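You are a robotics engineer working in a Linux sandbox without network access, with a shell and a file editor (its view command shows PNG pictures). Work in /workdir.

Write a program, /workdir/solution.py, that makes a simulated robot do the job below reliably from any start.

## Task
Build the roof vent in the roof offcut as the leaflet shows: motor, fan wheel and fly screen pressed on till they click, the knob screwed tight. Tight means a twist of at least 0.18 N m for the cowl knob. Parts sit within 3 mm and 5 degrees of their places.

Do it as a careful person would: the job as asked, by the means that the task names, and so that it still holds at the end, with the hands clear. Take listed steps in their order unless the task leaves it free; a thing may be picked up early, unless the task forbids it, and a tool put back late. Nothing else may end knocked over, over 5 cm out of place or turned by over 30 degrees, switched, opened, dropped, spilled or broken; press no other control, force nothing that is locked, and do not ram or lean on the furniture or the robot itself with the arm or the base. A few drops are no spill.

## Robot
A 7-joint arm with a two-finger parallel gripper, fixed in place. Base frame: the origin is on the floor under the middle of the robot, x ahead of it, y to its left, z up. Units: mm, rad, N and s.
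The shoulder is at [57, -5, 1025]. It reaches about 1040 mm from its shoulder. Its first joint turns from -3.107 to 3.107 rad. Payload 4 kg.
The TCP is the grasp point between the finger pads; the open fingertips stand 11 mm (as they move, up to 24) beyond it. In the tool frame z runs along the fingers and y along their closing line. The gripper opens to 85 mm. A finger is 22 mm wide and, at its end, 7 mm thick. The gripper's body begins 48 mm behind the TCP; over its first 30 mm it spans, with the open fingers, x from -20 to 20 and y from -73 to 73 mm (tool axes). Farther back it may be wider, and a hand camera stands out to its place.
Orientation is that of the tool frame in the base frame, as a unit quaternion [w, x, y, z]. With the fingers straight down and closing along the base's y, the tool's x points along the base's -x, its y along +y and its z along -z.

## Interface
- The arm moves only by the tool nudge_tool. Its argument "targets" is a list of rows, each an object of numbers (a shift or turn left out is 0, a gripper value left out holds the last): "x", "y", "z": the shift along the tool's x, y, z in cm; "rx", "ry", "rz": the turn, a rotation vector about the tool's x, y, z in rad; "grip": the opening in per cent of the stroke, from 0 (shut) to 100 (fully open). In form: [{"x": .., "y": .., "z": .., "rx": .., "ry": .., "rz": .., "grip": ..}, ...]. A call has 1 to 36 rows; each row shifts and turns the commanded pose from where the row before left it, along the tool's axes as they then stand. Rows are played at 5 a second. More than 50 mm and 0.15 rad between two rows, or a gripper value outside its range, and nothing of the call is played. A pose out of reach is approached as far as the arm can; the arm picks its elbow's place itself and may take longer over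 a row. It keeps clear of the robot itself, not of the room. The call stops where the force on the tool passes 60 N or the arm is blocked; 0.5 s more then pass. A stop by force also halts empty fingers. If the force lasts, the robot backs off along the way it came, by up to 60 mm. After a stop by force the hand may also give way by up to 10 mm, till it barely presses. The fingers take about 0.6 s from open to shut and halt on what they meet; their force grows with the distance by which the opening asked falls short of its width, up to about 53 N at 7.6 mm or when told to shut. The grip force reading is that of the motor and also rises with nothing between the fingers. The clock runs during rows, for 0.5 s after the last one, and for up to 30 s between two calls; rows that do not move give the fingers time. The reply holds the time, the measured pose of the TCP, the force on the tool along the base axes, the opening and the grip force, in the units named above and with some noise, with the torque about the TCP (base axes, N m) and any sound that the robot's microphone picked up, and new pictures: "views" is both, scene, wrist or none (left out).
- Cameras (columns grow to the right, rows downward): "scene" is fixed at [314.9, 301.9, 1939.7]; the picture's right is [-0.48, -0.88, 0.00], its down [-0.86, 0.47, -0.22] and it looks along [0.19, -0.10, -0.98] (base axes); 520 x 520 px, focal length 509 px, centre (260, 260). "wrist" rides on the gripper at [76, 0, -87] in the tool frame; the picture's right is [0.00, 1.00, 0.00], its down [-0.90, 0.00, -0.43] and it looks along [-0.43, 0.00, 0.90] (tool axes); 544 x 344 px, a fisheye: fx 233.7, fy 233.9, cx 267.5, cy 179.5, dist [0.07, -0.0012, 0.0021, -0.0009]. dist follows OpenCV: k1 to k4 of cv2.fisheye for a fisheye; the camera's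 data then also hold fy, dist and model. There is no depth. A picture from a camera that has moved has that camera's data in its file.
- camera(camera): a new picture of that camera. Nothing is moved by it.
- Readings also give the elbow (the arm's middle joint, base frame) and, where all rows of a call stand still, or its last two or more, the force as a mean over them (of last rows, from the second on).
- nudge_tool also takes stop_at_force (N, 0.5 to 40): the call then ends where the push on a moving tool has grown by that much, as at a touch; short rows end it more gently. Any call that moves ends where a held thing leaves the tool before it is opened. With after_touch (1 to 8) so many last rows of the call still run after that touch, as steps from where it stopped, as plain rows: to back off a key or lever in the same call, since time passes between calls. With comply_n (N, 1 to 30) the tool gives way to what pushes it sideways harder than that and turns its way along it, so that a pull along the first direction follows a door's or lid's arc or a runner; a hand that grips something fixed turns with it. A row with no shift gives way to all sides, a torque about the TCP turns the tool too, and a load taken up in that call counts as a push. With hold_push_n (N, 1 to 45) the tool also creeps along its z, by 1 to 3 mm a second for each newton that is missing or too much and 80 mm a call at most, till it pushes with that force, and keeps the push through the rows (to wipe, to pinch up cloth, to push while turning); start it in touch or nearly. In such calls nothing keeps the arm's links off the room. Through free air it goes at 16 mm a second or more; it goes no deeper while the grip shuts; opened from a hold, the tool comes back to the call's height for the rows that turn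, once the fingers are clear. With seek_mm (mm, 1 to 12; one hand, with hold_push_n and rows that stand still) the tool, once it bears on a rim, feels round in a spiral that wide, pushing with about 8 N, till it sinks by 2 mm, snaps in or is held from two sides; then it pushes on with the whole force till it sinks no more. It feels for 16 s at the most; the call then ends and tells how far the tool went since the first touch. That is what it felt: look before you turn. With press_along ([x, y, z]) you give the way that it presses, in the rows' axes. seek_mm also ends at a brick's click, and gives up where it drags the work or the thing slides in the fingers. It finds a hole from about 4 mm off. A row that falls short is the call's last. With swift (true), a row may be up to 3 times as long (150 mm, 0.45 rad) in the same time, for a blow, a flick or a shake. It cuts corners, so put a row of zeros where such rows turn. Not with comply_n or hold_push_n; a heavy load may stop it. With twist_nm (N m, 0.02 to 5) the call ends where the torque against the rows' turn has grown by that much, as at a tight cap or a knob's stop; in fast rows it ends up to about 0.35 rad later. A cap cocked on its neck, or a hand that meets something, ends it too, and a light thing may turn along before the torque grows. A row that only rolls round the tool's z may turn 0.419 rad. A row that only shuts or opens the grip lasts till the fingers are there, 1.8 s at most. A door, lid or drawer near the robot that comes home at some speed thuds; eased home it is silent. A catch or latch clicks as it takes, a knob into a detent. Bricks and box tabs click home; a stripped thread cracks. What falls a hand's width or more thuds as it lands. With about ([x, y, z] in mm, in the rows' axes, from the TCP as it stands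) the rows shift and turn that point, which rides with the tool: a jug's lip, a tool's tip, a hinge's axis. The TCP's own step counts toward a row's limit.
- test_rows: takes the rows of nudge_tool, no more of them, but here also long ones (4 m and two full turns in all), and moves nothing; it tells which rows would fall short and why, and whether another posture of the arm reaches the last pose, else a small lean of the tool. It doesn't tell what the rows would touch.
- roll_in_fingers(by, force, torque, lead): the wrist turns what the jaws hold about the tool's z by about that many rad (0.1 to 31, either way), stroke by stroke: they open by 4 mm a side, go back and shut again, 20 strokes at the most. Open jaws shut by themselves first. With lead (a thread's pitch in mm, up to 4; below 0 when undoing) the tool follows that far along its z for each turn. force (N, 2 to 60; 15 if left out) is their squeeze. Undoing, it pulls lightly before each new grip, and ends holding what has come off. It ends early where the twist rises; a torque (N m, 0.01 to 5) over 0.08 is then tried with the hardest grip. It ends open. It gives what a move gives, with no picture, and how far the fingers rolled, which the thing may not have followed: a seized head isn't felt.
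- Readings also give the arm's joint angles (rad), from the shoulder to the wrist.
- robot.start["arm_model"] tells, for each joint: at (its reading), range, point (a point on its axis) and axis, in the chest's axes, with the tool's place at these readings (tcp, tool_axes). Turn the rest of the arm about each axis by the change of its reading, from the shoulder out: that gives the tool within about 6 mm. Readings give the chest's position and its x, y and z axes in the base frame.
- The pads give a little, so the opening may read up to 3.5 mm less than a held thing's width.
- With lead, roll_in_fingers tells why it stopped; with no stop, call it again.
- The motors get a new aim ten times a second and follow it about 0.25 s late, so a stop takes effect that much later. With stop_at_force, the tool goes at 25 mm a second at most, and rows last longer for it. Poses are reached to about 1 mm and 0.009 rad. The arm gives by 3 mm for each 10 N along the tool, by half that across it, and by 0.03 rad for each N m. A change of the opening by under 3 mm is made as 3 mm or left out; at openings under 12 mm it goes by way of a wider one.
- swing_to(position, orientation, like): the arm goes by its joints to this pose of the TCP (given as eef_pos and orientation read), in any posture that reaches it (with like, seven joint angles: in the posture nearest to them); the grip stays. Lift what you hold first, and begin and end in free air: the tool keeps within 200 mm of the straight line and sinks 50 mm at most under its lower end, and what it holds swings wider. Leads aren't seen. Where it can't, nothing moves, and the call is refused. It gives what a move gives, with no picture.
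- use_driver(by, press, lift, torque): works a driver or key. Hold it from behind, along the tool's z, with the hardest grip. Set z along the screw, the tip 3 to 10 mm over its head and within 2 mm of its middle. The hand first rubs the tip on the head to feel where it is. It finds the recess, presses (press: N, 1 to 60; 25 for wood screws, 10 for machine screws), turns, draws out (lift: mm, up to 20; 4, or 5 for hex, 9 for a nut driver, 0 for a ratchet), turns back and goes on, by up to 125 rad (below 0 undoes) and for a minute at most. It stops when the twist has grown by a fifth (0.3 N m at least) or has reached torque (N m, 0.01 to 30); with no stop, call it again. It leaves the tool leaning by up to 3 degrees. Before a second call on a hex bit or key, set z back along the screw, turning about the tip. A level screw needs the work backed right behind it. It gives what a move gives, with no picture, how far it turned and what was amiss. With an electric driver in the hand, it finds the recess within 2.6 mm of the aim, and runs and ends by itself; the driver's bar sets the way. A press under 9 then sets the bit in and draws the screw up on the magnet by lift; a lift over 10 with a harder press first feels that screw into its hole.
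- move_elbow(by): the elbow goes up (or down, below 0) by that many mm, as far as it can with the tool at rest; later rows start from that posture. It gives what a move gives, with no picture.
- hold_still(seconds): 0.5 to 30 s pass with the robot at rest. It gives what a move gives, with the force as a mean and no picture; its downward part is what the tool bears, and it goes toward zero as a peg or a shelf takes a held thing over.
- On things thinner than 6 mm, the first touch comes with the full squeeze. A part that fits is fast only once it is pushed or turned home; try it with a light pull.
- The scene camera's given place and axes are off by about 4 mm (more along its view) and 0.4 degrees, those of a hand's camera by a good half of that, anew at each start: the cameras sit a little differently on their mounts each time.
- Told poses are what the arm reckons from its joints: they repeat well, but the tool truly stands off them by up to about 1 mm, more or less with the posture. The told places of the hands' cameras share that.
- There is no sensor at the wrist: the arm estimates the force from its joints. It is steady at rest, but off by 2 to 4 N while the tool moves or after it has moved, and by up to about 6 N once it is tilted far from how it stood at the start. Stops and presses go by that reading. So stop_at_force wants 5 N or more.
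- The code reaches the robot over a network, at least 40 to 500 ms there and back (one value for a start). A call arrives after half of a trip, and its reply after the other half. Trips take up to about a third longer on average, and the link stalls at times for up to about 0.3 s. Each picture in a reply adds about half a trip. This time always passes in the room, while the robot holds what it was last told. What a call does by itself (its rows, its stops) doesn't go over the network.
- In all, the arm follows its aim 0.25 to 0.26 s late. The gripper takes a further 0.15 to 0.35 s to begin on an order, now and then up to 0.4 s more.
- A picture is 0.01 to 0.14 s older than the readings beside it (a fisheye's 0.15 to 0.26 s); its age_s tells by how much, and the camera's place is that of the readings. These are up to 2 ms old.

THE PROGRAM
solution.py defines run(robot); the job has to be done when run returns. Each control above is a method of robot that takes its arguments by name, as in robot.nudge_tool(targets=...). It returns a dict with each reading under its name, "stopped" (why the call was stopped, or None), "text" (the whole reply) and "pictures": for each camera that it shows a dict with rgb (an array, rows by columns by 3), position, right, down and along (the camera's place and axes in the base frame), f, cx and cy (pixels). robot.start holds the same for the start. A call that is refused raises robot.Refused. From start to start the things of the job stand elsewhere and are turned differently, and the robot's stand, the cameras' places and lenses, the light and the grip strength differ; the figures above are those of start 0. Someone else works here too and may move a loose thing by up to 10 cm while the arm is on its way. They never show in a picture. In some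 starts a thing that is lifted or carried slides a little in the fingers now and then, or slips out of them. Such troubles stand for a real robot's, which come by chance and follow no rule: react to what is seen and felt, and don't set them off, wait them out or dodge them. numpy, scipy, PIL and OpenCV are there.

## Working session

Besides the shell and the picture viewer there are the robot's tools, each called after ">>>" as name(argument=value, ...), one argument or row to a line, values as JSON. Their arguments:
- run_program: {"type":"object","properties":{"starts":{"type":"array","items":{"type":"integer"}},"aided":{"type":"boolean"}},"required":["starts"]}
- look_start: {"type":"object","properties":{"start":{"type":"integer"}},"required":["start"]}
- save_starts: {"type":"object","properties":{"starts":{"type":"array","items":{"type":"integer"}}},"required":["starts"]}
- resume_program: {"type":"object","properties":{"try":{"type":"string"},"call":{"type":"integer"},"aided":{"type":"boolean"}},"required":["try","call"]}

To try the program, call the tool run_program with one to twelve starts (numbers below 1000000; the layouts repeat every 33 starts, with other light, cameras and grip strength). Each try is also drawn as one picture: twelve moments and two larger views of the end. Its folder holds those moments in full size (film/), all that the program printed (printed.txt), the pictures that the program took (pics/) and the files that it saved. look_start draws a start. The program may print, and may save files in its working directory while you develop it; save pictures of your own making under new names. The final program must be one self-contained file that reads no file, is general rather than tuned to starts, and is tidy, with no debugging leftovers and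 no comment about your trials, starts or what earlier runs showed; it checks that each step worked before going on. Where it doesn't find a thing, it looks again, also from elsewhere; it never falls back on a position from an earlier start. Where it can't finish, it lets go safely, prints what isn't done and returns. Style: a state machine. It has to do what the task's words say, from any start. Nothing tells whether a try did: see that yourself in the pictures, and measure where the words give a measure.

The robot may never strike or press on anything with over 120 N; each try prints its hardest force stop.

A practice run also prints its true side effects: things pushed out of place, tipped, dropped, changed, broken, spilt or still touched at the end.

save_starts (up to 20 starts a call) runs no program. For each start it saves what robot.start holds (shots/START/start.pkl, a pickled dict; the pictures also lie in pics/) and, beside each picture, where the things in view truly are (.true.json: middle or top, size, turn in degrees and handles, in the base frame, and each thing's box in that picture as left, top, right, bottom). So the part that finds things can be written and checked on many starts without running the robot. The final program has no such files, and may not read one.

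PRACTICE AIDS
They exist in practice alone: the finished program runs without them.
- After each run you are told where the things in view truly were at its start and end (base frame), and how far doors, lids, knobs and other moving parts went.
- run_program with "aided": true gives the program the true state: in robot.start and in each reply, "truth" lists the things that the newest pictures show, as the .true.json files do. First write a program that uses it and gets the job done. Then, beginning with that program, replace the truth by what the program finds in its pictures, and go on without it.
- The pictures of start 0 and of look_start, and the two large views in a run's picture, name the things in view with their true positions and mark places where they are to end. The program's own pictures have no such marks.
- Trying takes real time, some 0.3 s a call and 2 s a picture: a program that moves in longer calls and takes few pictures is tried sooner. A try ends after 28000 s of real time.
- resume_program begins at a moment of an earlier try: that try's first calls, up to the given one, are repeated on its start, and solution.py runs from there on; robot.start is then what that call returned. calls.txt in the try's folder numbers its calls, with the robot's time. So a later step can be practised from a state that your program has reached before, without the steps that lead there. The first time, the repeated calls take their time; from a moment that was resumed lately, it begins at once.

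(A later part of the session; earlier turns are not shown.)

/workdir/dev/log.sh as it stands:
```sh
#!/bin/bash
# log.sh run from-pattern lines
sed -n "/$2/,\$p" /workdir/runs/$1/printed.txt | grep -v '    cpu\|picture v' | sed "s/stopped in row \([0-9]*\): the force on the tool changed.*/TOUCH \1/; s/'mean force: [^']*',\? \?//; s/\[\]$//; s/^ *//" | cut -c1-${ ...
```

>>> run_program(
  starts=[2,14,15,26,45,50],
  aided=true,
)

```text
start 2: the program ran to its end; ended at 559 s after 302 calls; force stops 0; side effects: none; picture: runs/021_start2/film.png
truly, at the start (base frame, mm): square seal middle [529.0, 380.0, 854.0], turned 152.0 degrees; vent body middle [749.0, 499.0, 876.0], turned -122.0 degrees; vent cowl middle [642.0, -102.0, 870.0], turned 89.0 degrees; fan motor middle [481.0, 43.0, 864.0], turned 73.0 degrees; fan wheel middle [463.0, 148.0, 861.0], turned 8.0 degrees; fly screen middle [505.0, -276.0, 886.0], turned 178.0 degrees; cowl knob middle [502.0, -43.0, 859.0], turned 140.0 degrees; roof offcut middle [665.0, 150.0, 870.0], turned -90.0 degrees
truly, at the end (base frame, mm): vent body middle [665.0, 150.0, 908.0], turned 179.0 degrees; vent cowl middle [666.0, 150.0, 967.0], turned 111.0 degrees; cowl knob middle [665.0, 150.0, 997.0], turned 124.0 degrees; roof offcut middle [665.0, 150.0, 870.0], turned -90.0 degrees; vent leaflet middle [896.0, 169.0, 983.0], turned -90.0 degrees
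.6, 1.1] stopped in row 8: the torque grew by the amount asked; the commanded pose is now the measured one ['stopped in row 8: the torque grew by the amount asked; the commanded pose is now the measured one']
      [291] t540 nudge 1 g42  p[665.5, 147.7, 1014.9] F[0.3, 0.2, 1.1] T0.21 gap 42.2 q[0.1, 0.9, -0.5, 0.7, 0.3, 1.6, 1.1]  ['mean force: [0.16, -0.3, 0.81]']
    cpu 0.0
== tighten cowl knob t540 call 291
      [292] t542 nudge 1  p[666.1, 147.7, 1015.1] F[0.9, 0.3, 0.9] T0.16 gap 42.2 q[0.2, 0.8, -0.3, 0.7, 0.2, 1.6, 0.9]  
      [293] t543 nudge 2  p[665.5, 149.3, 1014.4] F[1.1, -0.1, 2.1] T0.22 gap 42.2 q[0.2, 0.8, -0.3, 0.7, 0.2, 1.6, 0.9]  
      [294] t545 nudge 1 g0  p[665.6, 149.2, 1014.6] F[1.6, -0.6, 2.1] T0.20 gap 31.4 q[0.2, 0.8, -0.3, 0.7, 0.2, 1.6, 0.9]  ['mean force: [1.43, -0.38, 2.05]']
      [295] t547 nudge 5  p[665.2, 149.5, 1014.6] F[-2.6, -0.1, 1.4] T0.67 gap 31.4 q[0.2, 0.8, -0.2, 0.7, 0.2, 1.6, 0.7]  
      [296] t548 nudge 1 g42  p[666.4, 149.2, 1014.6] F[0.0, 0.3, 2.0] T0.06 gap 42.5 q[0.2, 0.8, -0.2, 0.7, 0.2, 1.6, 0.7]  ['mean force: [-1.26, 0.31, 1.62]']
      [297] t550 nudge 3  p[665.4, 149.8, 1044.7] F[-0.9, 0.2, 0.8] T0.17 gap 42.5 q[0.2, 0.9, -0.2, 0.6, 0.2, 1.7, 0.7]  
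    cpu 0.0
== inspect cowl knob t550 call 297
      [298] t551 nudge 1 g60  p[665.5, 149.3, 1044.5] F[-0.9, 0.1, 1.2] gap 60.3 q[0.2, 0.9, -0.2, 0.6, 0.2, 1.7, 0.7]  ['mean force: [-0.97, 0.11, 1.15]']
      [299] t554 nudge 10  p[666.4, 149.1, 1066.4] F[0.5, -1.0, -0.2] gap 60.3 q[0.2, 0.9, -0.1, 0.5, 0.1, 1.8, -0.0]  ['mean force: [0.29, -0.92, -0.23]']
      [300] picture v063 wrist
    fit cowl knob sup 0.90/62 c[665.5 149.5 997.9] yaw 22.5 tilt 0.0 | true [665.0, 150.0, 997.0] yaw 124.0 tilt 0 err [ 0.5 -0.5  0.9]
    fit cowl knob sup 0.90/62 c[665.6 149.5 997.9] yaw 22.5 tilt 1.0 | true [665.0, 150.0, 997.0] yaw 124.0 tilt 0 err [ 0.6 -0.5  0.9]
    fit roof offcut sup 0.97/38 c[666.5 149.8 871.7] yaw -0.1 tilt 0.0 | true [665.0, 150.0, 870.0] yaw -90.0 tilt 0 err [ 1.5 -0.2  1.7]
    cpu 0.3
== next_part cowl knob t554 call 300
    cpu 0.0
== finish cowl knob t554 call 300
      [301] t556 nudge 1 g85  p[666.4, 149.0, 1066.2] F[0.6, -0.9, -0.2] gap 85.1 q[0.2, 0.9, -0.1, 0.5, 0.1, 1.8, -0.0]  ['mean force: [0.54, -0.95, -0.2]']
      [302] t559 nudge 8  p[593.3, 132.5, 1159.8] F[0.8, -0.8, 0.4] gap 85.1 q[0.1, 0.2, -0.1, 1.4, 0.1, 1.1, -0.0]  ['mean force: [0.78, -0.2, 0.32]']
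    cpu 0.0
The vent is built.
END t 558.8 calls 302 pictures 63

start 14: the program ran to its end; ended at 519 s after 308 calls; force stops 0; side effects: none; picture: runs/021_start14/film.png
truly, at the start (base frame, mm): square seal middle [570.0, 393.0, 854.0], turned -178.0 degrees; vent body middle [741.0, 354.0, 876.0], turned -86.0 degrees; vent cowl middle [742.0, -165.0, 870.0], turned -79.0 degrees; fan motor middle [550.0, 32.0, 864.0], turned -144.0 degrees; fan wheel middle [536.0, 217.0, 861.0], turned -95.0 degrees; fly screen middle [566.0, -101.0, 886.0], turned -85.0 degrees; cowl knob middle [577.0, -220.0, 859.0], turned -121.0 degrees; roof offcut middle [715.0, 100.0, 870.0], turned -90.0 degrees
truly, at the end (base frame, mm): vent body middle [715.0, 100.0, 908.0], turned -91.0 degrees; vent cowl middle [715.0, 101.0, 967.0], turned -58.0 degrees; cowl knob middle [715.0, 100.0, 997.0], turned -88.0 degrees; roof offcut middle [715.0, 100.0, 870.0], turned -90.0 degrees; vent leaflet middle [949.0, 100.0, 983.0], turned -90.0 degrees
7, 0.2] stopped in row 13: the torque grew by the amount asked; the commanded pose is now the measured one ['stopped in row 13: the torque grew by the amount asked; the commanded pose is now the measured one']
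      [297] t502 nudge 1 g42  p[714.3, 101.2, 1012.1] F[1.1, 0.2, 0.6] T0.08 gap 42.5 q[0.1, 1.0, -0.1, 0.4, 0.1, 1.7, 0.2]  ['mean force: [0.99, -0.1, 0.61]']
    cpu 0.0
== tighten cowl knob t502 call 297
      [298] t504 nudge 2  p[714.9, 100.8, 1012.5] F[2.0, -0.8, 0.8] T0.16 gap 42.5 q[0.1, 1.0, -0.2, 0.4, 0.2, 1.7, 1.0]  
      [299] t505 nudge 2  p[714.1, 101.6, 1013.7] F[0.6, -2.7, -0.3] T0.10 gap 42.5 q[0.1, 1.0, -0.2, 0.4, 0.2, 1.8, 1.0]  
      [300] t506 nudge 1 g0  p[714.2, 101.5, 1013.6] F[0.8, -2.8, -0.3] T0.08 gap 32.0 q[0.1, 1.0, -0.2, 0.4, 0.2, 1.8, 1.0]  ['mean force: [0.72, -2.78, -0.49]']
      [301] t508 nudge 5  p[715.4, 101.7, 1013.7] F[3.0, 0.3, 1.7] T0.52 gap 31.7 q[0.1, 1.0, -0.2, 0.3, 0.2, 1.8, 0.7]  
      [302] t509 nudge 1 g42  p[715.1, 101.8, 1013.0] F[0.4, -0.6, 1.1] T0.11 gap 42.5 q[0.1, 1.0, -0.2, 0.4, 0.2, 1.8, 0.7]  ['mean force: [1.74, -0.15, 0.59]']
      [303] t510 nudge 3  p[714.3, 102.1, 1043.1] F[2.5, -0.8, -1.5] T0.01 gap 42.5 q[0.1, 1.0, -0.2, 0.4, 0.2, 1.8, 0.7]  
    cpu 0.0
== inspect cowl knob t510 call 303
      [304] t512 nudge 1 g60  p[714.3, 102.0, 1043.0] F[2.0, 0.3, 2.3] gap 60.5 q[0.1, 0.9, -0.2, 0.4, 0.2, 1.8, 0.7]  ['mean force: [1.96, 0.07, 1.37]']
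      [305] t514 nudge 10  p[714.7, 100.8, 1064.6] F[0.3, -0.5, 3.1] gap 60.5 q[0.1, 0.9, -0.1, 0.4, 0.1, 1.8, -0.0]  ['mean force: [0.73, -0.75, 2.93]']
      [306] picture v063 wrist
    fit cowl knob sup 0.90/62 c[713.9 100.8 996.4] yaw 44.6 tilt 0.0 | true [715.0, 100.0, 997.0] yaw -88.0 tilt 0 err [-1.1  0.8 -0.6]
    fit cowl knob sup 0.95/62 c[714.4 100.8 997.8] yaw 44.6 tilt 0.6 | true [715.0, 100.0, 997.0] yaw -88.0 tilt 0 err [-0.6  0.8  0.8]
    fit roof offcut sup 1.00/40 c[714.5 101.3 870.2] yaw -0.0 tilt 0.0 | true [715.0, 100.0, 870.0] yaw -90.0 tilt 0 err [-0.5  1.3  0.2]
    cpu 0.3
== next_part cowl knob t514 call 306
    cpu 0.0
== finish cowl knob t514 call 306
      [307] t516 nudge 1 g85  p[714.7, 100.8, 1064.7] F[0.3, -0.7, 3.0] gap 85.3 q[0.1, 0.9, -0.1, 0.4, 0.1, 1.8, -0.0]  ['mean force: [0.14, -0.68, 3.14]']
      [308] t518 nudge 9  p[603.0, 84.6, 1159.8] F[1.6, -1.7, 0.9] gap 85.3 q[0.0, 0.2, -0.2, 1.4, 0.1, 1.1, -0.1]  ['mean force: [1.84, -1.01, 0.62]']
    cpu 0.0
The vent is built.
END t 518.4 calls 308 pictures 63

start 15: the program ran to its end; ended at 677 s after 478 calls; force stops 0; side effects: none; picture: runs/021_start15/film.png
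truly, at the start (base frame, mm): square seal middle [557.0, 445.0, 854.0], turned -39.0 degrees; vent body middle [772.0, 469.0, 876.0], turned -3.0 degrees; vent cowl middle [750.0, -100.0, 870.0], turned -90.0 degrees; fan motor middle [504.0, 131.0, 864.0], turned -169.0 degrees; fan wheel middle [531.0, 263.0, 861.0], turned 164.0 degrees; fly screen middle [580.0, -57.0, 886.0], turned -4.0 degrees; cowl knob middle [688.0, -246.0, 859.0], turned 61.0 degrees
truly, at the end (base frame, mm): square seal middle [715.0, 150.0, 894.0], turned 0.0 degrees; vent body middle [715.0, 150.0, 908.0], turned -1.0 degrees; vent cowl middle [715.0, 150.0, 967.0], turned -68.0 degrees; cowl knob middle [715.0, 150.0, 997.0], turned 62.0 degrees; roof offcut middle [715.0, 150.0, 870.0], turned -90.0 degrees; vent leaflet middle [949.0, 150.0, 983.0], turned -90.0 degrees
[467] t661 nudge 27 {'twist_nm': 0.3} p[713.7, 151.6, 1012.8] F[1.9, 1.6, 2.1] T-0.13 gap 31.6 q[0.2, 1.0, -0.3, 0.3, 0.3, 1.8, 1.2] stopped in row 8: the torque grew by the amount asked; the commanded pose is now the measured one ['stopped in row 8: the torque grew by the amount asked; the commanded pose is now the measured one']
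      [468] t662 nudge 1 g42  p[713.6, 151.5, 1012.8] F[1.4, -0.2, 3.0] T-0.07 gap 42.4 q[0.2, 1.0, -0.3, 0.3, 0.3, 1.8, 1.3]  ['mean force: [1.45, 0.56, 2.26]']
    cpu 0.0
== tighten cowl knob t662 call 468
      [469] t663 nudge 1  p[713.6, 151.2, 1013.4] F[1.2, -1.0, 0.6] T-0.08 gap 42.4 q[0.2, 1.0, -0.1, 0.3, 0.1, 1.8, 1.0]  
      [470] t665 nudge 1 g0  p[713.7, 151.2, 1013.4] F[1.0, -0.8, 0.9] T-0.12 gap 32.0 q[0.2, 1.0, -0.1, 0.3, 0.1, 1.8, 1.0]  ['mean force: [1.21, -0.9, 0.77]']
      [471] t667 nudge 5  p[714.1, 150.9, 1013.9] F[4.2, -0.3, 1.1] T0.25 gap 32.0 q[0.2, 1.0, -0.1, 0.3, 0.1, 1.8, 0.7]  
      [472] t668 nudge 1 g42  p[713.5, 151.8, 1012.8] F[1.3, 1.8, -0.4] T-0.08 gap 41.6 q[0.2, 1.0, -0.1, 0.3, 0.1, 1.8, 0.7]  ['mean force: [2.31, 0.75, 0.29]']
      [473] t669 nudge 3  p[713.5, 151.4, 1043.2] F[0.9, 0.2, -0.2] T-0.11 gap 41.6 q[0.2, 1.0, -0.1, 0.3, 0.1, 1.8, 0.7]  
    cpu 0.0
== inspect cowl knob t669 call 473
      [474] t670 nudge 1 g60  p[713.4, 151.5, 1043.3] F[0.2, -1.3, 0.3] gap 59.6 q[0.2, 0.9, -0.1, 0.4, 0.1, 1.7, 0.7]  ['mean force: [0.4, -1.0, 0.23]']
      [475] t673 nudge 10  p[713.8, 151.4, 1064.1] F[-0.2, 1.4, 2.0] gap 59.6 q[0.2, 0.9, -0.0, 0.4, 0.0, 1.7, -0.0]  ['mean force: [-0.03, 1.41, 1.91]']
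      [476] picture v110 wrist
    fit cowl knob sup 0.89/62 c[713.3 150.9 996.2] yaw 22.5 tilt 0.0 | true [715.0, 150.0, 997.0] yaw 62.0 tilt 0 err [-1.7  0.9 -0.8]
    fit cowl knob sup 0.94/62 c[713.9 151.  997.8] yaw 22.5 tilt 0.6 | true [715.0, 150.0, 997.0] yaw 62.0 tilt 0 err [-1.1  1.   0.8]
    fit roof offcut sup 0.92/36 c[714.8 152.3 870. ] yaw -0.0 tilt 0.0 | true [715.0, 150.0, 870.0] yaw -90.0 tilt 0 err [-0.2  2.3 -0. ]
    cpu 0.3
== next_part cowl knob t673 call 476
    cpu 0.0
== finish cowl knob t673 call 476
      [477] t674 nudge 1 g85  p[713.9, 151.4, 1064.2] F[-0.2, 1.4, 1.9] gap 85.2 q[0.2, 0.9, -0.0, 0.4, 0.0, 1.7, -0.0]  ['mean force: [-0.22, 1.44, 1.94]']
      [478] t677 nudge 10  p[595.1, 124.8, 1159.6] F[2.3, 1.1, 0.1] gap 85.2 q[0.2, 0.2, -0.1, 1.4, 0.0, 1.1, -0.0]  ['mean force: [1.99, 1.68, 0.52]']
    cpu 0.0
The vent is built.
END t 676.9 calls 478 pictures 110

start 26: the program ran to its end; ended at 581 s after 301 calls; force stops 1, the hardest at 60 N; side effects: none; picture: runs/021_start26/film.png
truly, at the start (base frame, mm): square seal middle [133.0, 618.0, 854.0], turned 127.0 degrees; vent body middle [292.0, 733.0, 876.0], turned 153.0 degrees; vent cowl middle [715.0, 138.0, 870.0], turned 149.0 degrees; fan motor middle [402.0, 152.0, 864.0], turned 130.0 degrees; fan wheel middle [246.0, 297.0, 861.0], turned 46.0 degrees; fly screen middle [523.0, 224.0, 886.0], turned -68.0 degrees; cowl knob middle [345.0, 216.0, 859.0], turned 127.0 degrees; roof offcut middle [400.0, 399.0, 870.0], turned -45.0 degrees
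truly, at the end (base frame, mm): vent body middle [400.0, 399.0, 908.0], turned 134.0 degrees; vent cowl middle [400.0, 399.0, 967.0], turned -166.0 degrees; cowl knob middle [400.0, 399.0, 997.0], turned 129.0 degrees; roof offcut middle [400.0, 399.0, 870.0], turned -45.0 degrees; vent leaflet middle [575.0, 548.0, 983.0], turned -46.0 degrees
.1] T0.00 gap 41.9 q[0.4, 0.7, -1.0, 1.2, 0.6, 1.5, 0.8]  ['mean force: [1.25, 0.14, -0.19]', 'stops so far: 1, the hardest at 60 N']
    cpu 0.0
== tighten cowl knob t563 call 291
      [292] t564 nudge 1  p[399.7, 400.3, 1012.3] F[0.1, -0.3, 0.0] T-0.14 gap 41.9 q[0.5, 0.7, -0.8, 1.2, 0.5, 1.4, 0.7]  ['stops so far: 1, the hardest at 60 N']
      [293] t566 nudge 1 g0  p[399.6, 400.6, 1012.7] F[0.8, 0.3, 1.0] T-0.10 gap 31.7 q[0.5, 0.7, -0.8, 1.2, 0.5, 1.4, 0.7]  ['mean force: [0.73, 0.27, 0.84]', 'stops so far: 1, the hardest at 60 N']
      [294] t568 nudge 5  p[399.6, 399.6, 1012.5] F[1.1, -0.9, 0.6] T0.36 gap 31.7 q[0.5, 0.6, -0.7, 1.2, 0.4, 1.4, 0.5]  ['stops so far: 1, the hardest at 60 N']
      [295] t569 nudge 1 g42  p[399.6, 399.8, 1012.8] F[0.3, 1.5, 1.0] T-0.14 gap 42.2 q[0.5, 0.6, -0.7, 1.2, 0.4, 1.4, 0.4]  ['mean force: [0.63, 0.38, 0.74]', 'stops so far: 1, the hardest at 60 N']
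      [296] t571 nudge 3  p[399.3, 400.9, 1043.0] F[0.6, 0.6, 0.3] T-0.14 gap 42.2 q[0.5, 0.6, -0.7, 1.1, 0.4, 1.5, 0.5]  ['stops so far: 1, the hardest at 60 N']
    cpu 0.0
== inspect cowl knob t571 call 296
      [297] t572 nudge 1 g60  p[399.5, 400.8, 1042.7] F[0.7, 0.6, 0.3] gap 60.4 q[0.5, 0.6, -0.7, 1.1, 0.4, 1.5, 0.5]  ['mean force: [0.65, 0.6, 0.31]', 'stops so far: 1, the hardest at 60 N']
      [298] t575 nudge 10  p[399.6, 400.4, 1064.1] F[1.6, 0.5, -0.7] gap 60.4 q[0.6, 0.6, -0.6, 1.1, 0.3, 1.5, -0.2]  ['mean force: [1.36, 0.62, -0.48]', 'stops so far: 1, the hardest at 60 N']
      [299] picture v060 wrist
    fit cowl knob sup 0.92/62 c[398.6 399.2 995.6] yaw 21.8 tilt 0.0 | true [400.0, 399.0, 997.0] yaw 129.0 tilt 0 err [-1.4  0.2 -1.4]
    fit cowl knob sup 0.94/62 c[398.7 399.3 996. ] yaw 21.8 tilt 0.5 | true [400.0, 399.0, 997.0] yaw 129.0 tilt 0 err [-1.3  0.3 -1. ]
    fit roof offcut sup 0.95/43 c[398.9 399.8 869.4] yaw 45.0 tilt 0.0 | true [400.0, 399.0, 870.0] yaw -45.0 tilt 0 err [-1.1  0.8 -0.6]
    cpu 0.3
== next_part cowl knob t575 call 299
    cpu 0.0
== finish cowl knob t575 call 299
      [300] t578 nudge 1 g85  p[399.6, 400.4, 1064.0] F[1.5, 0.5, -0.7] gap 85.1 q[0.6, 0.6, -0.6, 1.1, 0.3, 1.5, -0.2]  ['mean force: [1.54, 0.54, -0.69]', 'stops so far: 1, the hardest at 60 N']
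      [301] t580 nudge 10  p[415.9, 419.6, 1159.8] F[0.4, -1.2, -0.4] gap 85.1 q[0.4, 0.3, -0.6, 1.4, 0.2, 1.1, -0.2]  ['mean force: [0.45, -1.04, -0.38]', 'stops so far: 1, the hardest at 60 N']
    cpu 0.0
The vent is built.
END t 580.3 calls 301 pictures 60

start 45: the program ran to its end; ended at 517 s after 323 calls; force stops 0; side effects: none; picture: runs/021_start45/film.png
truly, at the start (base frame, mm): square seal middle [445.0, 429.0, 854.0], turned -86.0 degrees; vent body middle [633.0, 400.0, 876.0], turned -1.0 degrees; vent cowl middle [626.0, -61.0, 870.0], turned -91.0 degrees; fan motor middle [467.0, 223.0, 864.0], turned 110.0 degrees; fan wheel middle [440.0, 87.0, 861.0], turned 75.0 degrees; fly screen middle [414.0, -67.0, 886.0], turned 92.0 degrees; cowl knob middle [652.0, -229.0, 859.0], turned 62.0 degrees; roof offcut middle [615.0, 150.0, 870.0], turned -90.0 degrees
truly, at the end (base frame, mm): square seal middle [616.0, 149.0, 894.0], turned -91.0 degrees; vent body middle [616.0, 150.0, 908.0], turned 0.0 degrees; vent cowl middle [615.0, 150.0, 967.0], turned -69.0 degrees; fly screen middle [616.0, 150.0, 962.0], turned 114.0 degrees; cowl knob middle [652.0, -229.0, 859.0], turned 62.0 degrees; lining carpet piece middle [652.0, -532.0, 851.0], its own corners [[530.0, -407.0, 854.0], [525.0, -645.0, 851.0], [766.0, -652.0, 852.0], [771.0, -413.0, 851.0]], 100% lying open; roof offcut middle [615.0, 150.0, 870.0], turned -90.0 degrees; vent leaflet middle [849.0, 150.0, 983.0], turned -90.0 degrees; fabric swatch middle [1050.0, -268.0, 852.0], its own corners [[950.0, -219.0, 851.0], [951.0, -219.0, 854.0], [1150.0, -224.0, 853.0], [1149.0, -222.0, 851.0]], 51% lying open
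 -0.95]']
      [316] t507 nudge 17  p[609.0, 31.8, 1159.3] F[0.1, -0.8, -1.1] gap 85.1 q[-0.2, 0.2, -0.4, 1.4, 0.1, 1.1, -0.1]  ['mean force: [0.01, -0.31, -1.16]']
      [317] picture v093 wrist
      [318] picture v094 scene
    thing roof offcut c[615.1 149.3 870.2] yaw -0.1 tilt 0.0 | true [615.0, 150.0, 870.0] yaw -90.0 tilt 0 err [ 0.1 -0.7  0.2]
    thing leaflet c[750.8 142.6 981.7] yaw -0.3 tilt 0.0
    thing fan wheel c[614.9 148.9 930.7] yaw 22.1 tilt 0.0
    thing square seal c[614.7 149.5 893.9] yaw -0.2 tilt 0.0 | true [616.0, 149.0, 894.0] yaw -91.0 tilt 0 err [-1.3  0.5 -0.1]
    thing vent body c[614.9 149.1 908. ] yaw 0.1 tilt 0.0 | true [616.0, 150.0, 908.0] yaw 0.0 tilt 0 err [-1.1 -0.9  0. ]
    thing fly screen c[614.7 148.9 962.2] yaw 22.5 tilt 0.0
    thing fan motor c[614.7 149.1 908.2] yaw -68.0 tilt 0.0
    thing vent cowl c[615.2 149.1 966.7] yaw 22.1 tilt 0.0 | true [615.0, 150.0, 967.0] yaw -69.0 tilt 0 err [ 0.2 -0.9 -0.3]
    thing cowl knob c[ 652.6 -229.7  859.4] yaw 0.0 tilt 0.0 | true [652.0, -229.0, 859.0] yaw 62.0 tilt 0 err [ 0.6 -0.7  0.4]
    cpu 0.4
== approach cowl knob t507 call 318
      [319] t509 nudge 1 g54  p[609.2, 31.6, 1159.1] F[0.0, -0.7, -1.1] gap 54.4 q[-0.2, 0.2, -0.4, 1.4, 0.1, 1.1, -0.1]  ['mean force: [0.06, -0.71, -1.15]']
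      [320] t513 nudge 17  p[653.3, -229.8, 948.0] F[0.1, -0.6, -1.7] gap 54.4 q[-0.4, 0.9, -0.2, 0.8, 0.1, 1.4, -0.1]  ['mean force: [0.07, -0.53, -0.9]']
      [321] picture v095 wrist
    fit cowl knob sup 0.77/62 c[ 651.7 -229.4  859.4] yaw 0.0 tilt 0.0 | true [652.0, -229.0, 859.0] yaw 62.0 tilt 0 err [-0.3 -0.4  0.4]
    fit cowl knob sup 0.42/64 c[705.8  35.3 859.4] yaw 0.0 tilt 0.0 | true [652.0, -229.0, 859.0] yaw 62.0 tilt 0 err [ 53.8 264.3   0.4]
    fit cowl knob sup 0.00/0 c[ 579.  -266.   859.4] yaw 0.0 tilt 0.0 | true [652.0, -229.0, 859.0] yaw 62.0 tilt 0 err [-73.  -37.    0.4]
    fit cowl knob sup 0.00/0 c[ 624.  -155.   859.4] yaw 0.0 tilt 0.0 | true [652.0, -229.0, 859.0] yaw 62.0 tilt 0 err [-28.   74.    0.4]
cowl knob: it is not where it was
    cpu 0.3
== give_up cowl knob t513 call 321
      [322] t515 nudge 1 g55  p[653.3, -229.7, 948.2] F[0.1, -0.7, -1.6] gap 54.4 q[-0.4, 0.9, -0.2, 0.8, 0.1, 1.4, -0.1]  ['mean force: [0.09, -0.65, -1.6]']
      [323] t517 nudge 7  p[654.1, -230.0, 1028.1] F[-1.4, 0.3, -0.9] gap 54.4 q[-0.4, 0.9, -0.2, 0.5, 0.1, 1.7, -0.0]  
    cpu 0.0
Not done (it is not where it was): cowl knob.
END t 516.8 calls 323 pictures 95

start 50: the program ran to its end; ended at 543 s after 349 calls; force stops 0; side effects: none; picture: runs/021_start50/film.png
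truly, at the start (base frame, mm): square seal middle [394.0, 529.0, 854.0], turned 92.0 degrees; vent body middle [584.0, 584.0, 876.0], turned -53.0 degrees; vent cowl middle [553.0, 7.0, 870.0], turned -85.0 degrees; fan motor middle [400.0, 225.0, 864.0], turned 42.0 degrees; fan wheel middle [365.0, 331.0, 861.0], turned 27.0 degrees; fly screen middle [374.0, 36.0, 886.0], turned -89.0 degrees; cowl knob middle [391.0, 160.0, 859.0], turned 41.0 degrees
truly, at the end (base frame, mm): square seal middle [565.0, 300.0, 894.0], turned 0.0 degrees; vent body middle [565.0, 300.0, 908.0], turned -91.0 degrees; vent cowl middle [566.0, 301.0, 967.0], turned -64.0 degrees; cowl knob middle [565.0, 300.0, 997.0], turned 21.0 degrees; roof offcut middle [565.0, 300.0, 870.0], turned -90.0 degrees; vent leaflet middle [799.0, 300.0, 983.0], turned -90.0 degrees
_nm': 0.3} p[566.0, 300.2, 1014.9] F[-0.7, -1.2, -1.0] T-0.09 gap 32.1 q[0.3, 0.8, -0.6, 0.9, 0.4, 1.6, 0.9] stopped in row 8: the torque grew by the amount asked; the commanded pose is now the measured one ['stopped in row 8: the torque grew by the amount asked; the commanded pose is now the measured one']
      [339] t528 nudge 1 g42  p[566.0, 300.2, 1014.9] F[-0.3, -1.4, -0.9] T0.02 gap 42.0 q[0.3, 0.8, -0.6, 0.9, 0.4, 1.6, 0.9]  ['mean force: [-0.45, -1.24, -1.16]']
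    cpu 0.0
== tighten cowl knob t528 call 339
      [340] t529 nudge 1  p[566.2, 300.0, 1014.7] F[-1.2, -0.9, -2.3] T0.02 gap 42.0 q[0.3, 0.8, -0.6, 0.9, 0.4, 1.6, 0.8]  
      [341] t531 nudge 1 g0  p[566.1, 300.0, 1015.0] F[-1.3, -0.9, -1.9] T0.05 gap 31.6 q[0.3, 0.8, -0.6, 0.9, 0.4, 1.6, 0.8]  ['mean force: [-1.25, -1.02, -2.07]']
      [342] t532 nudge 5  p[566.3, 300.0, 1015.0] F[1.0, -2.2, -1.9] T0.43 gap 31.6 q[0.3, 0.8, -0.5, 0.9, 0.4, 1.5, 0.6]  
      [343] t533 nudge 1 g42  p[566.2, 300.2, 1015.1] F[0.3, -1.7, -1.9] T0.02 gap 42.4 q[0.3, 0.8, -0.5, 0.9, 0.4, 1.5, 0.6]  ['mean force: [0.64, -1.76, -2.1]']
      [344] t535 nudge 3  p[566.4, 300.0, 1045.0] F[0.2, -0.9, -2.3] T0.02 gap 42.4 q[0.3, 0.8, -0.5, 0.8, 0.3, 1.6, 0.6]  
    cpu 0.0
== inspect cowl knob t535 call 344
      [345] t536 nudge 1 g60  p[566.4, 300.0, 1045.1] F[-0.1, -0.7, -2.2] gap 60.3 q[0.3, 0.8, -0.5, 0.8, 0.3, 1.6, 0.6]  ['mean force: [0.0, -0.78, -2.25]']
      [346] t538 nudge 10  p[566.2, 300.9, 1067.3] F[-0.4, -1.8, 0.1] gap 60.3 q[0.4, 0.7, -0.4, 0.7, 0.2, 1.7, -0.1]  ['mean force: [-0.47, -1.88, -0.11]']
      [347] picture v076 wrist
    fit cowl knob sup 0.92/62 c[565.4 298.7 999.1] yaw -0.1 tilt 0.0 | true [565.0, 300.0, 997.0] yaw 21.0 tilt 0 err [ 0.4 -1.3  2.1]
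    fit cowl knob sup 0.95/62 c[565.6 298.9 999.6] yaw -0.1 tilt 1.2 | true [565.0, 300.0, 997.0] yaw 21.0 tilt 0 err [ 0.6 -1.1  2.6]
    fit roof offcut sup 1.00/39 c[566.1 299.8 872.9] yaw -0.2 tilt 0.0 | true [565.0, 300.0, 870.0] yaw -90.0 tilt 0 err [ 1.1 -0.2  2.9]
    cpu 0.3
== next_part cowl knob t538 call 347
    cpu 0.0
== finish cowl knob t538 call 347
      [348] t540 nudge 1 g85  p[566.3, 300.9, 1067.2] F[-0.5, -1.9, -0.1] gap 85.3 q[0.4, 0.7, -0.4, 0.7, 0.2, 1.7, -0.1]  ['mean force: [-0.47, -1.87, -0.08]']
      [349] t542 nudge 9  p[533.3, 280.1, 1160.3] F[-1.9, 0.7, -1.6] gap 85.3 q[0.2, 0.2, -0.4, 1.4, 0.1, 1.1, -0.1]  ['mean force: [-1.88, 0.85, -1.58]']
    cpu 0.0
The vent is built.
END t 542.5 calls 349 pictures 76
```

```bash
cd /workdir; cat > dev/sum.sh <<'EOF'
#!/bin/bash
# sum.sh RUNPREFIX
for d in /workdir/runs/$1*; do echo "#### $(basename $d)"; awk '/^== /{st=$0} /^    mount/{print} /^[a-zA-Z]/{print "   " st " -> " $0} /REFUSED|force on the tool passed|left the tool|blocked|heard: [^s]/{print "   " st " :: " substr($0,7,330)}' $d/printed.txt | cut -c1-${2:-330}; done
EOF
chmod +x dev/sum.sh; dev/sum.sh 021
```

```text
#### 021_start14
    mount [ 0.37  1.94 -4.84] [ 0.98  0.82 -0.46] level 850.1573771187346
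   == reach square seal t60 call 24 -> square seal: it has been moved
   == approach square seal t63 call 26 -> square seal: it is not where it was
   == finish cowl knob t514 call 306 -> The vent is built.
   == finish cowl knob t514 call 306 -> END t 518.4 calls 308 pictures 63
#### 021_start15
    mount [ 0.37  0.18 -4.85] [-1.56  4.92  0.81] level 849.9596331541335
   == inspect square seal t82 call 44 -> square seal: it is not in its place
   == inspect square seal t110 call 70 -> square seal: it is not in its place
   == inspect square seal t135 call 95 -> square seal: it is not in its place
   == inspect square seal t161 call 121 -> square seal: it is not in its place
   == inspect square seal t187 call 147 -> square seal: it is not in its place
   == inspect square seal t210 call 170 -> square seal: it is not in its place
   == reach fly screen t429 call 339 -> fly screen: it has been moved
   == approach fly screen t431 call 341 -> fly screen: it is not where it was
   == finish cowl knob t673 call 476 -> The vent is built.
   == finish cowl knob t673 call 476 -> END t 676.9 calls 478 pictures 110
#### 021_start2
    mount [ 0.03 -0.96 -3.07] [-3.46 -0.15 -0.08] level 851.6577604398119
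   == reach fly screen t280 call 161 -> fly screen: it has been moved
   == approach fly screen t282 call 163 -> fly screen: it is not where it was
   == finish cowl knob t554 call 300 -> The vent is built.
   == finish cowl knob t554 call 300 -> END t 558.8 calls 302 pictures 63
#### 021_start26
    mount [-0.34 -0.14 -3.8 ] [0.41 1.86 0.39] level 849.3562833045099
   == press fan wheel t270 call 149 :: [160] t284 nudge 1  p[398.5, 399.9, 964.5] F[0.0, -0.8, 1.1] gap 0.0 q[0.7, 0.6, -0.3, 1.4, 0.2, 1.2, 0.0] stopped in row 1: the force on the tool passed its limit at 60 N (the readings are from after the stop); the commanded pose is now the measured one ['heard: snap', 'stops so far: 1, th
   == finish cowl knob t575 call 299 -> The vent is built.
   == finish cowl knob t575 call 299 -> END t 580.3 calls 301 pictures 60
#### 021_start45
    mount [-0.    0.92  0.97] [-3.07  2.1  -0.18] level 850.1621247484064
   == approach cowl knob t349 call 227 -> cowl knob: it is not where it was
   == approach cowl knob t361 call 234 -> cowl knob: it is not where it was
   == approach cowl knob t373 call 241 -> cowl knob: it is not where it was
   == approach cowl knob t385 call 248 -> cowl knob: it is not where it was
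   == approach cowl knob t397 call 255 -> cowl knob: it is not where it was
   == approach cowl knob t409 call 262 -> cowl knob: it is not where it was
   == approach cowl knob t422 call 269 -> cowl knob: it is not where it was
   == approach cowl knob t433 call 276 -> cowl knob: it is not where it was
   == approach cowl knob t446 call 283 -> cowl knob: it is not where it was
   == approach cowl knob t458 call 290 -> cowl knob: it is not where it was
   == approach cowl knob t470 call 297 -> cowl knob: it is not where it was
   == approach cowl knob t483 call 304 -> cowl knob: it is not where it was
   == approach cowl knob t495 call 311 -> cowl knob: it is not where it was
   == approach cowl knob t507 call 318 -> cowl knob: it is not where it was
   == give_up cowl knob t513 call 321 -> Not done (it is not where it was): cowl knob.
   == give_up cowl knob t513 call 321 -> END t 516.8 calls 323 pictures 95
#### 021_start50
    mount [1.13 0.37 4.7 ] [-0.77 -0.68 -1.77] level 852.8674017255923
   == grasp fan motor t190 call 117 :: [120] t195 nudge 4  p[396.7, 217.3, 912.4] F[-0.7, -0.8, -1.0] gap 4.8 q[0.4, 0.4, -0.2, 1.9, 0.1, 0.9, -0.0] stopped in row 4: the held thing left the tool; the commanded pose is now the measured one ['stopped in row 4: the held thing left the tool; the commanded pose is now the measured o
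   == grasp fan motor t190 call 117 -> fan motor: it slipped out of the fingers
   == approach fan wheel t241 call 158 -> fan wheel: it is not where it was
   == reach fly screen t290 call 199 -> fly screen: it has been moved
   == reach fly screen t300 call 209 -> fly screen: it has been moved
   == finish cowl knob t538 call 347 -> The vent is built.
   == finish cowl knob t538 call 347 -> END t 542.5 calls 349 pictures 76
```

```bash
cd /workdir; dev/log.sh 021_start50 '== calibrate' 24 210; echo; dev/log.sh 021_start2 '== calibrate' 22 210;  echo; dev/log.sh 021_start26 '== press fan wheel' 16 170
```

```text
== calibrate  t11 call 6
[7] t28 nudge 28  p[561.1, 299.1, 1014.8] F[-1.4, -0.3, -2.1] gap 85.3 q[0.6, 0.7, 0.1, 0.9, -0.0, 1.5, -1.7]  
fit roof offcut sup 0.67/108 c[568.7 297.2 873.8] yaw -0.0 tilt 0.0 | true [565.0, 300.0, 870.0] yaw -90.0 tilt 0 err [ 3.7 -2.8  3.8]
[9] t32 nudge 14  p[568.5, 296.9, 983.4] F[0.1, 0.4, -0.7] gap 85.3 q[0.4, 0.7, -0.2, 1.0, 0.2, 1.4, -0.6]  
[11] t35 nudge 13  p[568.8, 297.5, 1024.2] F[-1.5, 0.4, -1.5] gap 85.3 q[0.4, 0.8, -0.4, 0.9, 0.3, 1.6, 0.5]  
[13] t38 nudge 13  p[568.5, 296.5, 983.8] F[-0.2, -0.7, -1.6] gap 85.3 q[0.3, 0.8, -0.7, 1.0, 0.5, 1.5, 1.5]  
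fit roof offcut sup 0.96/422 c[566.4 299.7 876.4] yaw -0.3 tilt 0.0 | true [565.0, 300.0, 870.0] yaw -90.0 tilt 0 err [ 1.4 -0.3  6.4]
[15] t43 nudge 18  p[488.5, 301.1, 944.5] F[-0.4, -0.1, -2.6] gap 85.3 q[0.5, 0.6, -0.3, 1.4, 0.2, 1.2, -0.2]  
[16] t45 nudge 1 g0  p[488.6, 301.1, 944.4] F[-0.4, 0.1, -2.6] gap 0.0 q[0.5, 0.6, -0.3, 1.4, 0.2, 1.2, -0.2]  
[17] t46 nudge 3  p[488.4, 299.4, 929.1] F[-1.7, -0.2, -2.6] gap 0.0 q[0.5, 0.6, -0.3, 1.4, 0.2, 1.1, -0.2]  
[18] t48 nudge 9 {'stop_at_force': 6.0} p[488.2, 300.3, 916.7] F[-2.2, 0.1, -1.0] gap 0.0 q[0.5, 0.6, -0.3, 1.4, 0.2, 1.1, -0.2] TOUCH 9
[19] t49 nudge 1  p[488.3, 300.4, 916.7] F[-3.2, -0.5, 2.9] gap 0.0 q[0.5, 0.6, -0.3, 1.4, 0.2, 1.1, -0.2]  
[20] t50 nudge 1  p[488.4, 300.6, 918.6] F[-2.7, 0.2, -1.6] gap 0.0 q[0.5, 0.6, -0.3, 1.4, 0.2, 1.1, -0.2]  
[21] t51 nudge 3  p[488.1, 299.7, 943.6] F[-1.0, 0.5, -0.7] gap 0.0 q[0.5, 0.6, -0.3, 1.4, 0.2, 1.2, -0.2]  
fit roof offcut sup 0.96/423 c[566.4 299.7 872.9] yaw -0.3 tilt 0.0 | true [565.0, 300.0, 870.0] yaw -90.0 tilt 0 err [ 1.4 -0.3  2.9]
mount [1.13 0.37 4.7 ] [-0.77 -0.68 -1.77] level 852.8674017255923
== next_part  t51 call 21
== approach square seal t51 call 21
[22] t53 nudge 1 g36  p[488.3, 299.6, 943.5] F[-1.0, 0.5, -1.0] gap 36.0 q[0.5, 0.6, -0.3, 1.4, 0.2, 1.2, -0.2]  
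[23] t56 nudge 13  p[389.5, 528.3, 939.6] F[0.0, -0.2, -0.2] gap 36.0 q[0.9, 0.9, -0.3, 0.9, 0.3, 1.4, -0.1]  
fit square seal sup 1.00/94 c[395.9 529.3 856.6] yaw 2.2 tilt 0.0 | true [394.0, 529.0, 854.0] yaw 92.0 tilt 0 err [1.9 0.3 2.6]
plan pick [334. 527. 878.] lean 0.00 span 616 q[ 1.1  0.8  0.   1.2 -0.   1.2  0.5]
plan put [567. 362. 918.] lean 0.00 span 655 q[ 0.6  0.9  0.   1.  -0.   1.3 -0.6]
== reach square seal t56 call 24

== calibrate  t15 call 6
[7] t31 nudge 21  p[669.2, 151.4, 1028.3] F[1.5, 0.0, 0.9] gap 85.1 q[0.4, 0.8, 0.4, 0.6, -0.3, 1.7, -1.6]  
fit roof offcut sup 0.88/109 c[666.1 151.  869.1] yaw -0.1 tilt 0.0 | true [665.0, 150.0, 870.0] yaw -90.0 tilt 0 err [ 1.1  1.  -0.9]
[9] t35 nudge 14  p[666.6, 151.2, 978.9] F[-0.5, 1.6, 1.1] gap 85.1 q[0.3, 0.8, 0.1, 0.8, -0.1, 1.5, -0.4]  
[11] t39 nudge 13  p[666.0, 151.0, 1019.2] F[1.0, 0.0, -0.3] gap 85.1 q[0.2, 0.8, -0.1, 0.7, 0.0, 1.6, 0.6]  
[13] t43 nudge 14  p[666.0, 150.5, 979.2] F[-0.2, 2.5, 0.8] gap 85.1 q[0.1, 0.8, -0.3, 0.8, 0.2, 1.5, 1.7]  
fit roof offcut sup 0.97/427 c[666.2 149.7 869.3] yaw -0.2 tilt 0.0 | true [665.0, 150.0, 870.0] yaw -90.0 tilt 0 err [ 1.2 -0.3 -0.7]
[15] t48 nudge 19  p[587.8, 150.8, 936.7] F[0.2, 1.9, -0.9] gap 85.1 q[0.3, 0.6, 0.1, 1.3, -0.1, 1.2, 0.0]  
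[16] t50 nudge 1 g0  p[587.8, 150.8, 936.5] F[0.2, 1.9, -0.9] gap 0.0 q[0.3, 0.6, 0.1, 1.3, -0.1, 1.2, 0.0]  
[17] t52 nudge 3  p[588.4, 149.8, 922.7] F[0.8, 1.9, 1.0] gap 0.0 q[0.3, 0.7, 0.1, 1.3, -0.1, 1.2, 0.0]  
[18] t54 nudge 9 {'stop_at_force': 6.0} p[588.7, 150.3, 915.5] F[-0.9, 1.1, 1.6] gap 0.0 q[0.3, 0.7, 0.1, 1.3, -0.1, 1.2, 0.0] TOUCH 7
[19] t55 nudge 1  p[588.7, 150.3, 915.5] F[-2.2, 0.6, 5.7] gap 0.0 q[0.3, 0.7, 0.1, 1.3, -0.1, 1.2, 0.0]  
[20] t56 nudge 1  p[588.5, 149.9, 917.5] F[-0.3, 1.0, -0.9] gap 0.0 q[0.3, 0.7, 0.1, 1.3, -0.1, 1.2, 0.0]  
[21] t57 nudge 3  p[588.4, 150.0, 942.7] F[0.6, 0.7, -0.9] gap 0.0 q[0.3, 0.6, 0.1, 1.3, -0.1, 1.2, 0.0]  
fit roof offcut sup 0.97/421 c[666.1 149.7 871.7] yaw -0.2 tilt 0.0 | true [665.0, 150.0, 870.0] yaw -90.0 tilt 0 err [ 1.1 -0.3  1.7]
mount [ 0.03 -0.96 -3.07] [-3.46 -0.15 -0.08] level 851.6577604398119
== next_part  t57 call 21
== approach square seal t57 call 21
[22] t59 nudge 1 g36  p[588.4, 150.0, 942.4] F[0.6, 0.7, -0.9] gap 35.9 q[0.3, 0.6, 0.1, 1.3, -0.1, 1.2, 0.0]  
[23] t63 nudge 13  p[533.9, 380.9, 936.9] F[-0.7, -0.3, 0.2] gap 35.9 q[0.7, 0.8, -0.0, 1.0, 0.0, 1.3, -0.0]  
fit square seal sup 0.99/94 c[530.6 379.8 855.4] yaw 62.1 tilt 0.0 | true [529.0, 380.0, 854.0] yaw 152.0 tilt 0 err [ 1.6 -0.2  1.4]
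plan pick [476. 409. 877.] lean 0.00 span 605 q[ 0.8  0.8  0.   1.2 -0.   1.1  0.3]

== press fan wheel t270 call 149
[150] t271 nudge 1 g0  p[398.8, 399.4, 972.7] F[1.4, 0.7, 0.1] gap 0.0 q[0.7, 0.6, -0.3, 1.3, 0.2, 1.3, 0.0]  
[151] t273 nudge 3  p[398.4, 399.3, 973.6] F[1.6, 0.0, -0.3] gap 0.0 q[0.7, 0.6, -0.3, 1.3, 0.2, 1.3, 0.1]  
[152] t275 nudge 8 {'stop_at_force': 6.0} p[397.9, 399.9, 965.6] F[1.4, -0.2, -0.1] gap 0.0 q[0.7, 0.6, -0.3, 1.3, 0.2, 1.2, 0.0] TOUCH 8
[153] t276 nudge 1  p[398.2, 400.0, 965.5] F[1.2, -0.6, 3.9] gap 0.0 q[0.7, 0.6, -0.3, 1.3, 0.2, 1.2, 0.0]  
[154] t277 nudge 1  p[398.3, 400.3, 965.5] F[0.5, -1.7, 8.7] gap 0.0 q[0.7, 0.6, -0.3, 1.3, 0.2, 1.2, 0.0]  
[155] t278 nudge 1  p[398.2, 400.2, 965.4] F[0.9, -0.9, 12.9] gap 0.0 q[0.7, 0.6, -0.3, 1.3, 0.2, 1.2, 0.0]  
[156] t280 nudge 1  p[398.2, 400.3, 965.3] F[0.2, -1.9, 17.6] gap 0.0 q[0.7, 0.6, -0.3, 1.3, 0.2, 1.2, 0.0]  
[157] t281 nudge 1  p[398.1, 400.2, 965.3] F[0.7, -1.0, 21.7] gap 0.0 q[0.7, 0.6, -0.3, 1.4, 0.2, 1.2, 0.0]  
[158] t282 nudge 1  p[398.2, 400.3, 965.2] F[0.1, -1.8, 26.4] gap 0.0 q[0.7, 0.6, -0.3, 1.4, 0.2, 1.2, 0.0]  
[159] t283 nudge 1  p[398.1, 399.9, 964.7] F[1.0, -0.9, 30.1] gap 0.0 q[0.7, 0.6, -0.3, 1.4, 0.2, 1.2, 0.0]  
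[160] t284 nudge 1  p[398.5, 399.9, 964.5] F[0.0, -0.8, 1.1] gap 0.0 q[0.7, 0.6, -0.3, 1.4, 0.2, 1.2, 0.0] stopped in row 1: the force on the tool passed its limit at 60 
[161] t285 nudge 2  p[398.2, 400.2, 975.3] F[0.8, -0.2, 0.1] gap 0.0 q[0.7, 0.6, -0.3, 1.3, 0.2, 1.2, 0.0]  ['stops so far: 1, the hardest at 60 N']
== inspect fan wheel t285 call 161
[162] t287 nudge 1 g60  p[398.3, 399.9, 975.5] F[0.7, -0.1, 0.1] gap 60.7 q[0.7, 0.6, -0.3, 1.3, 0.2, 1.2, 0.0]  ['stops so far: 1, the hardest at 60 N']
[163] t289 nudge 5  p[397.9, 400.0, 1000.2] F[1.3, 1.2, 0.0] gap 60.7 q[0.7, 0.6, -0.3, 1.3, 0.2, 1.3, -0.1]  ['stops so far: 1, the hardest at 60 N']
```

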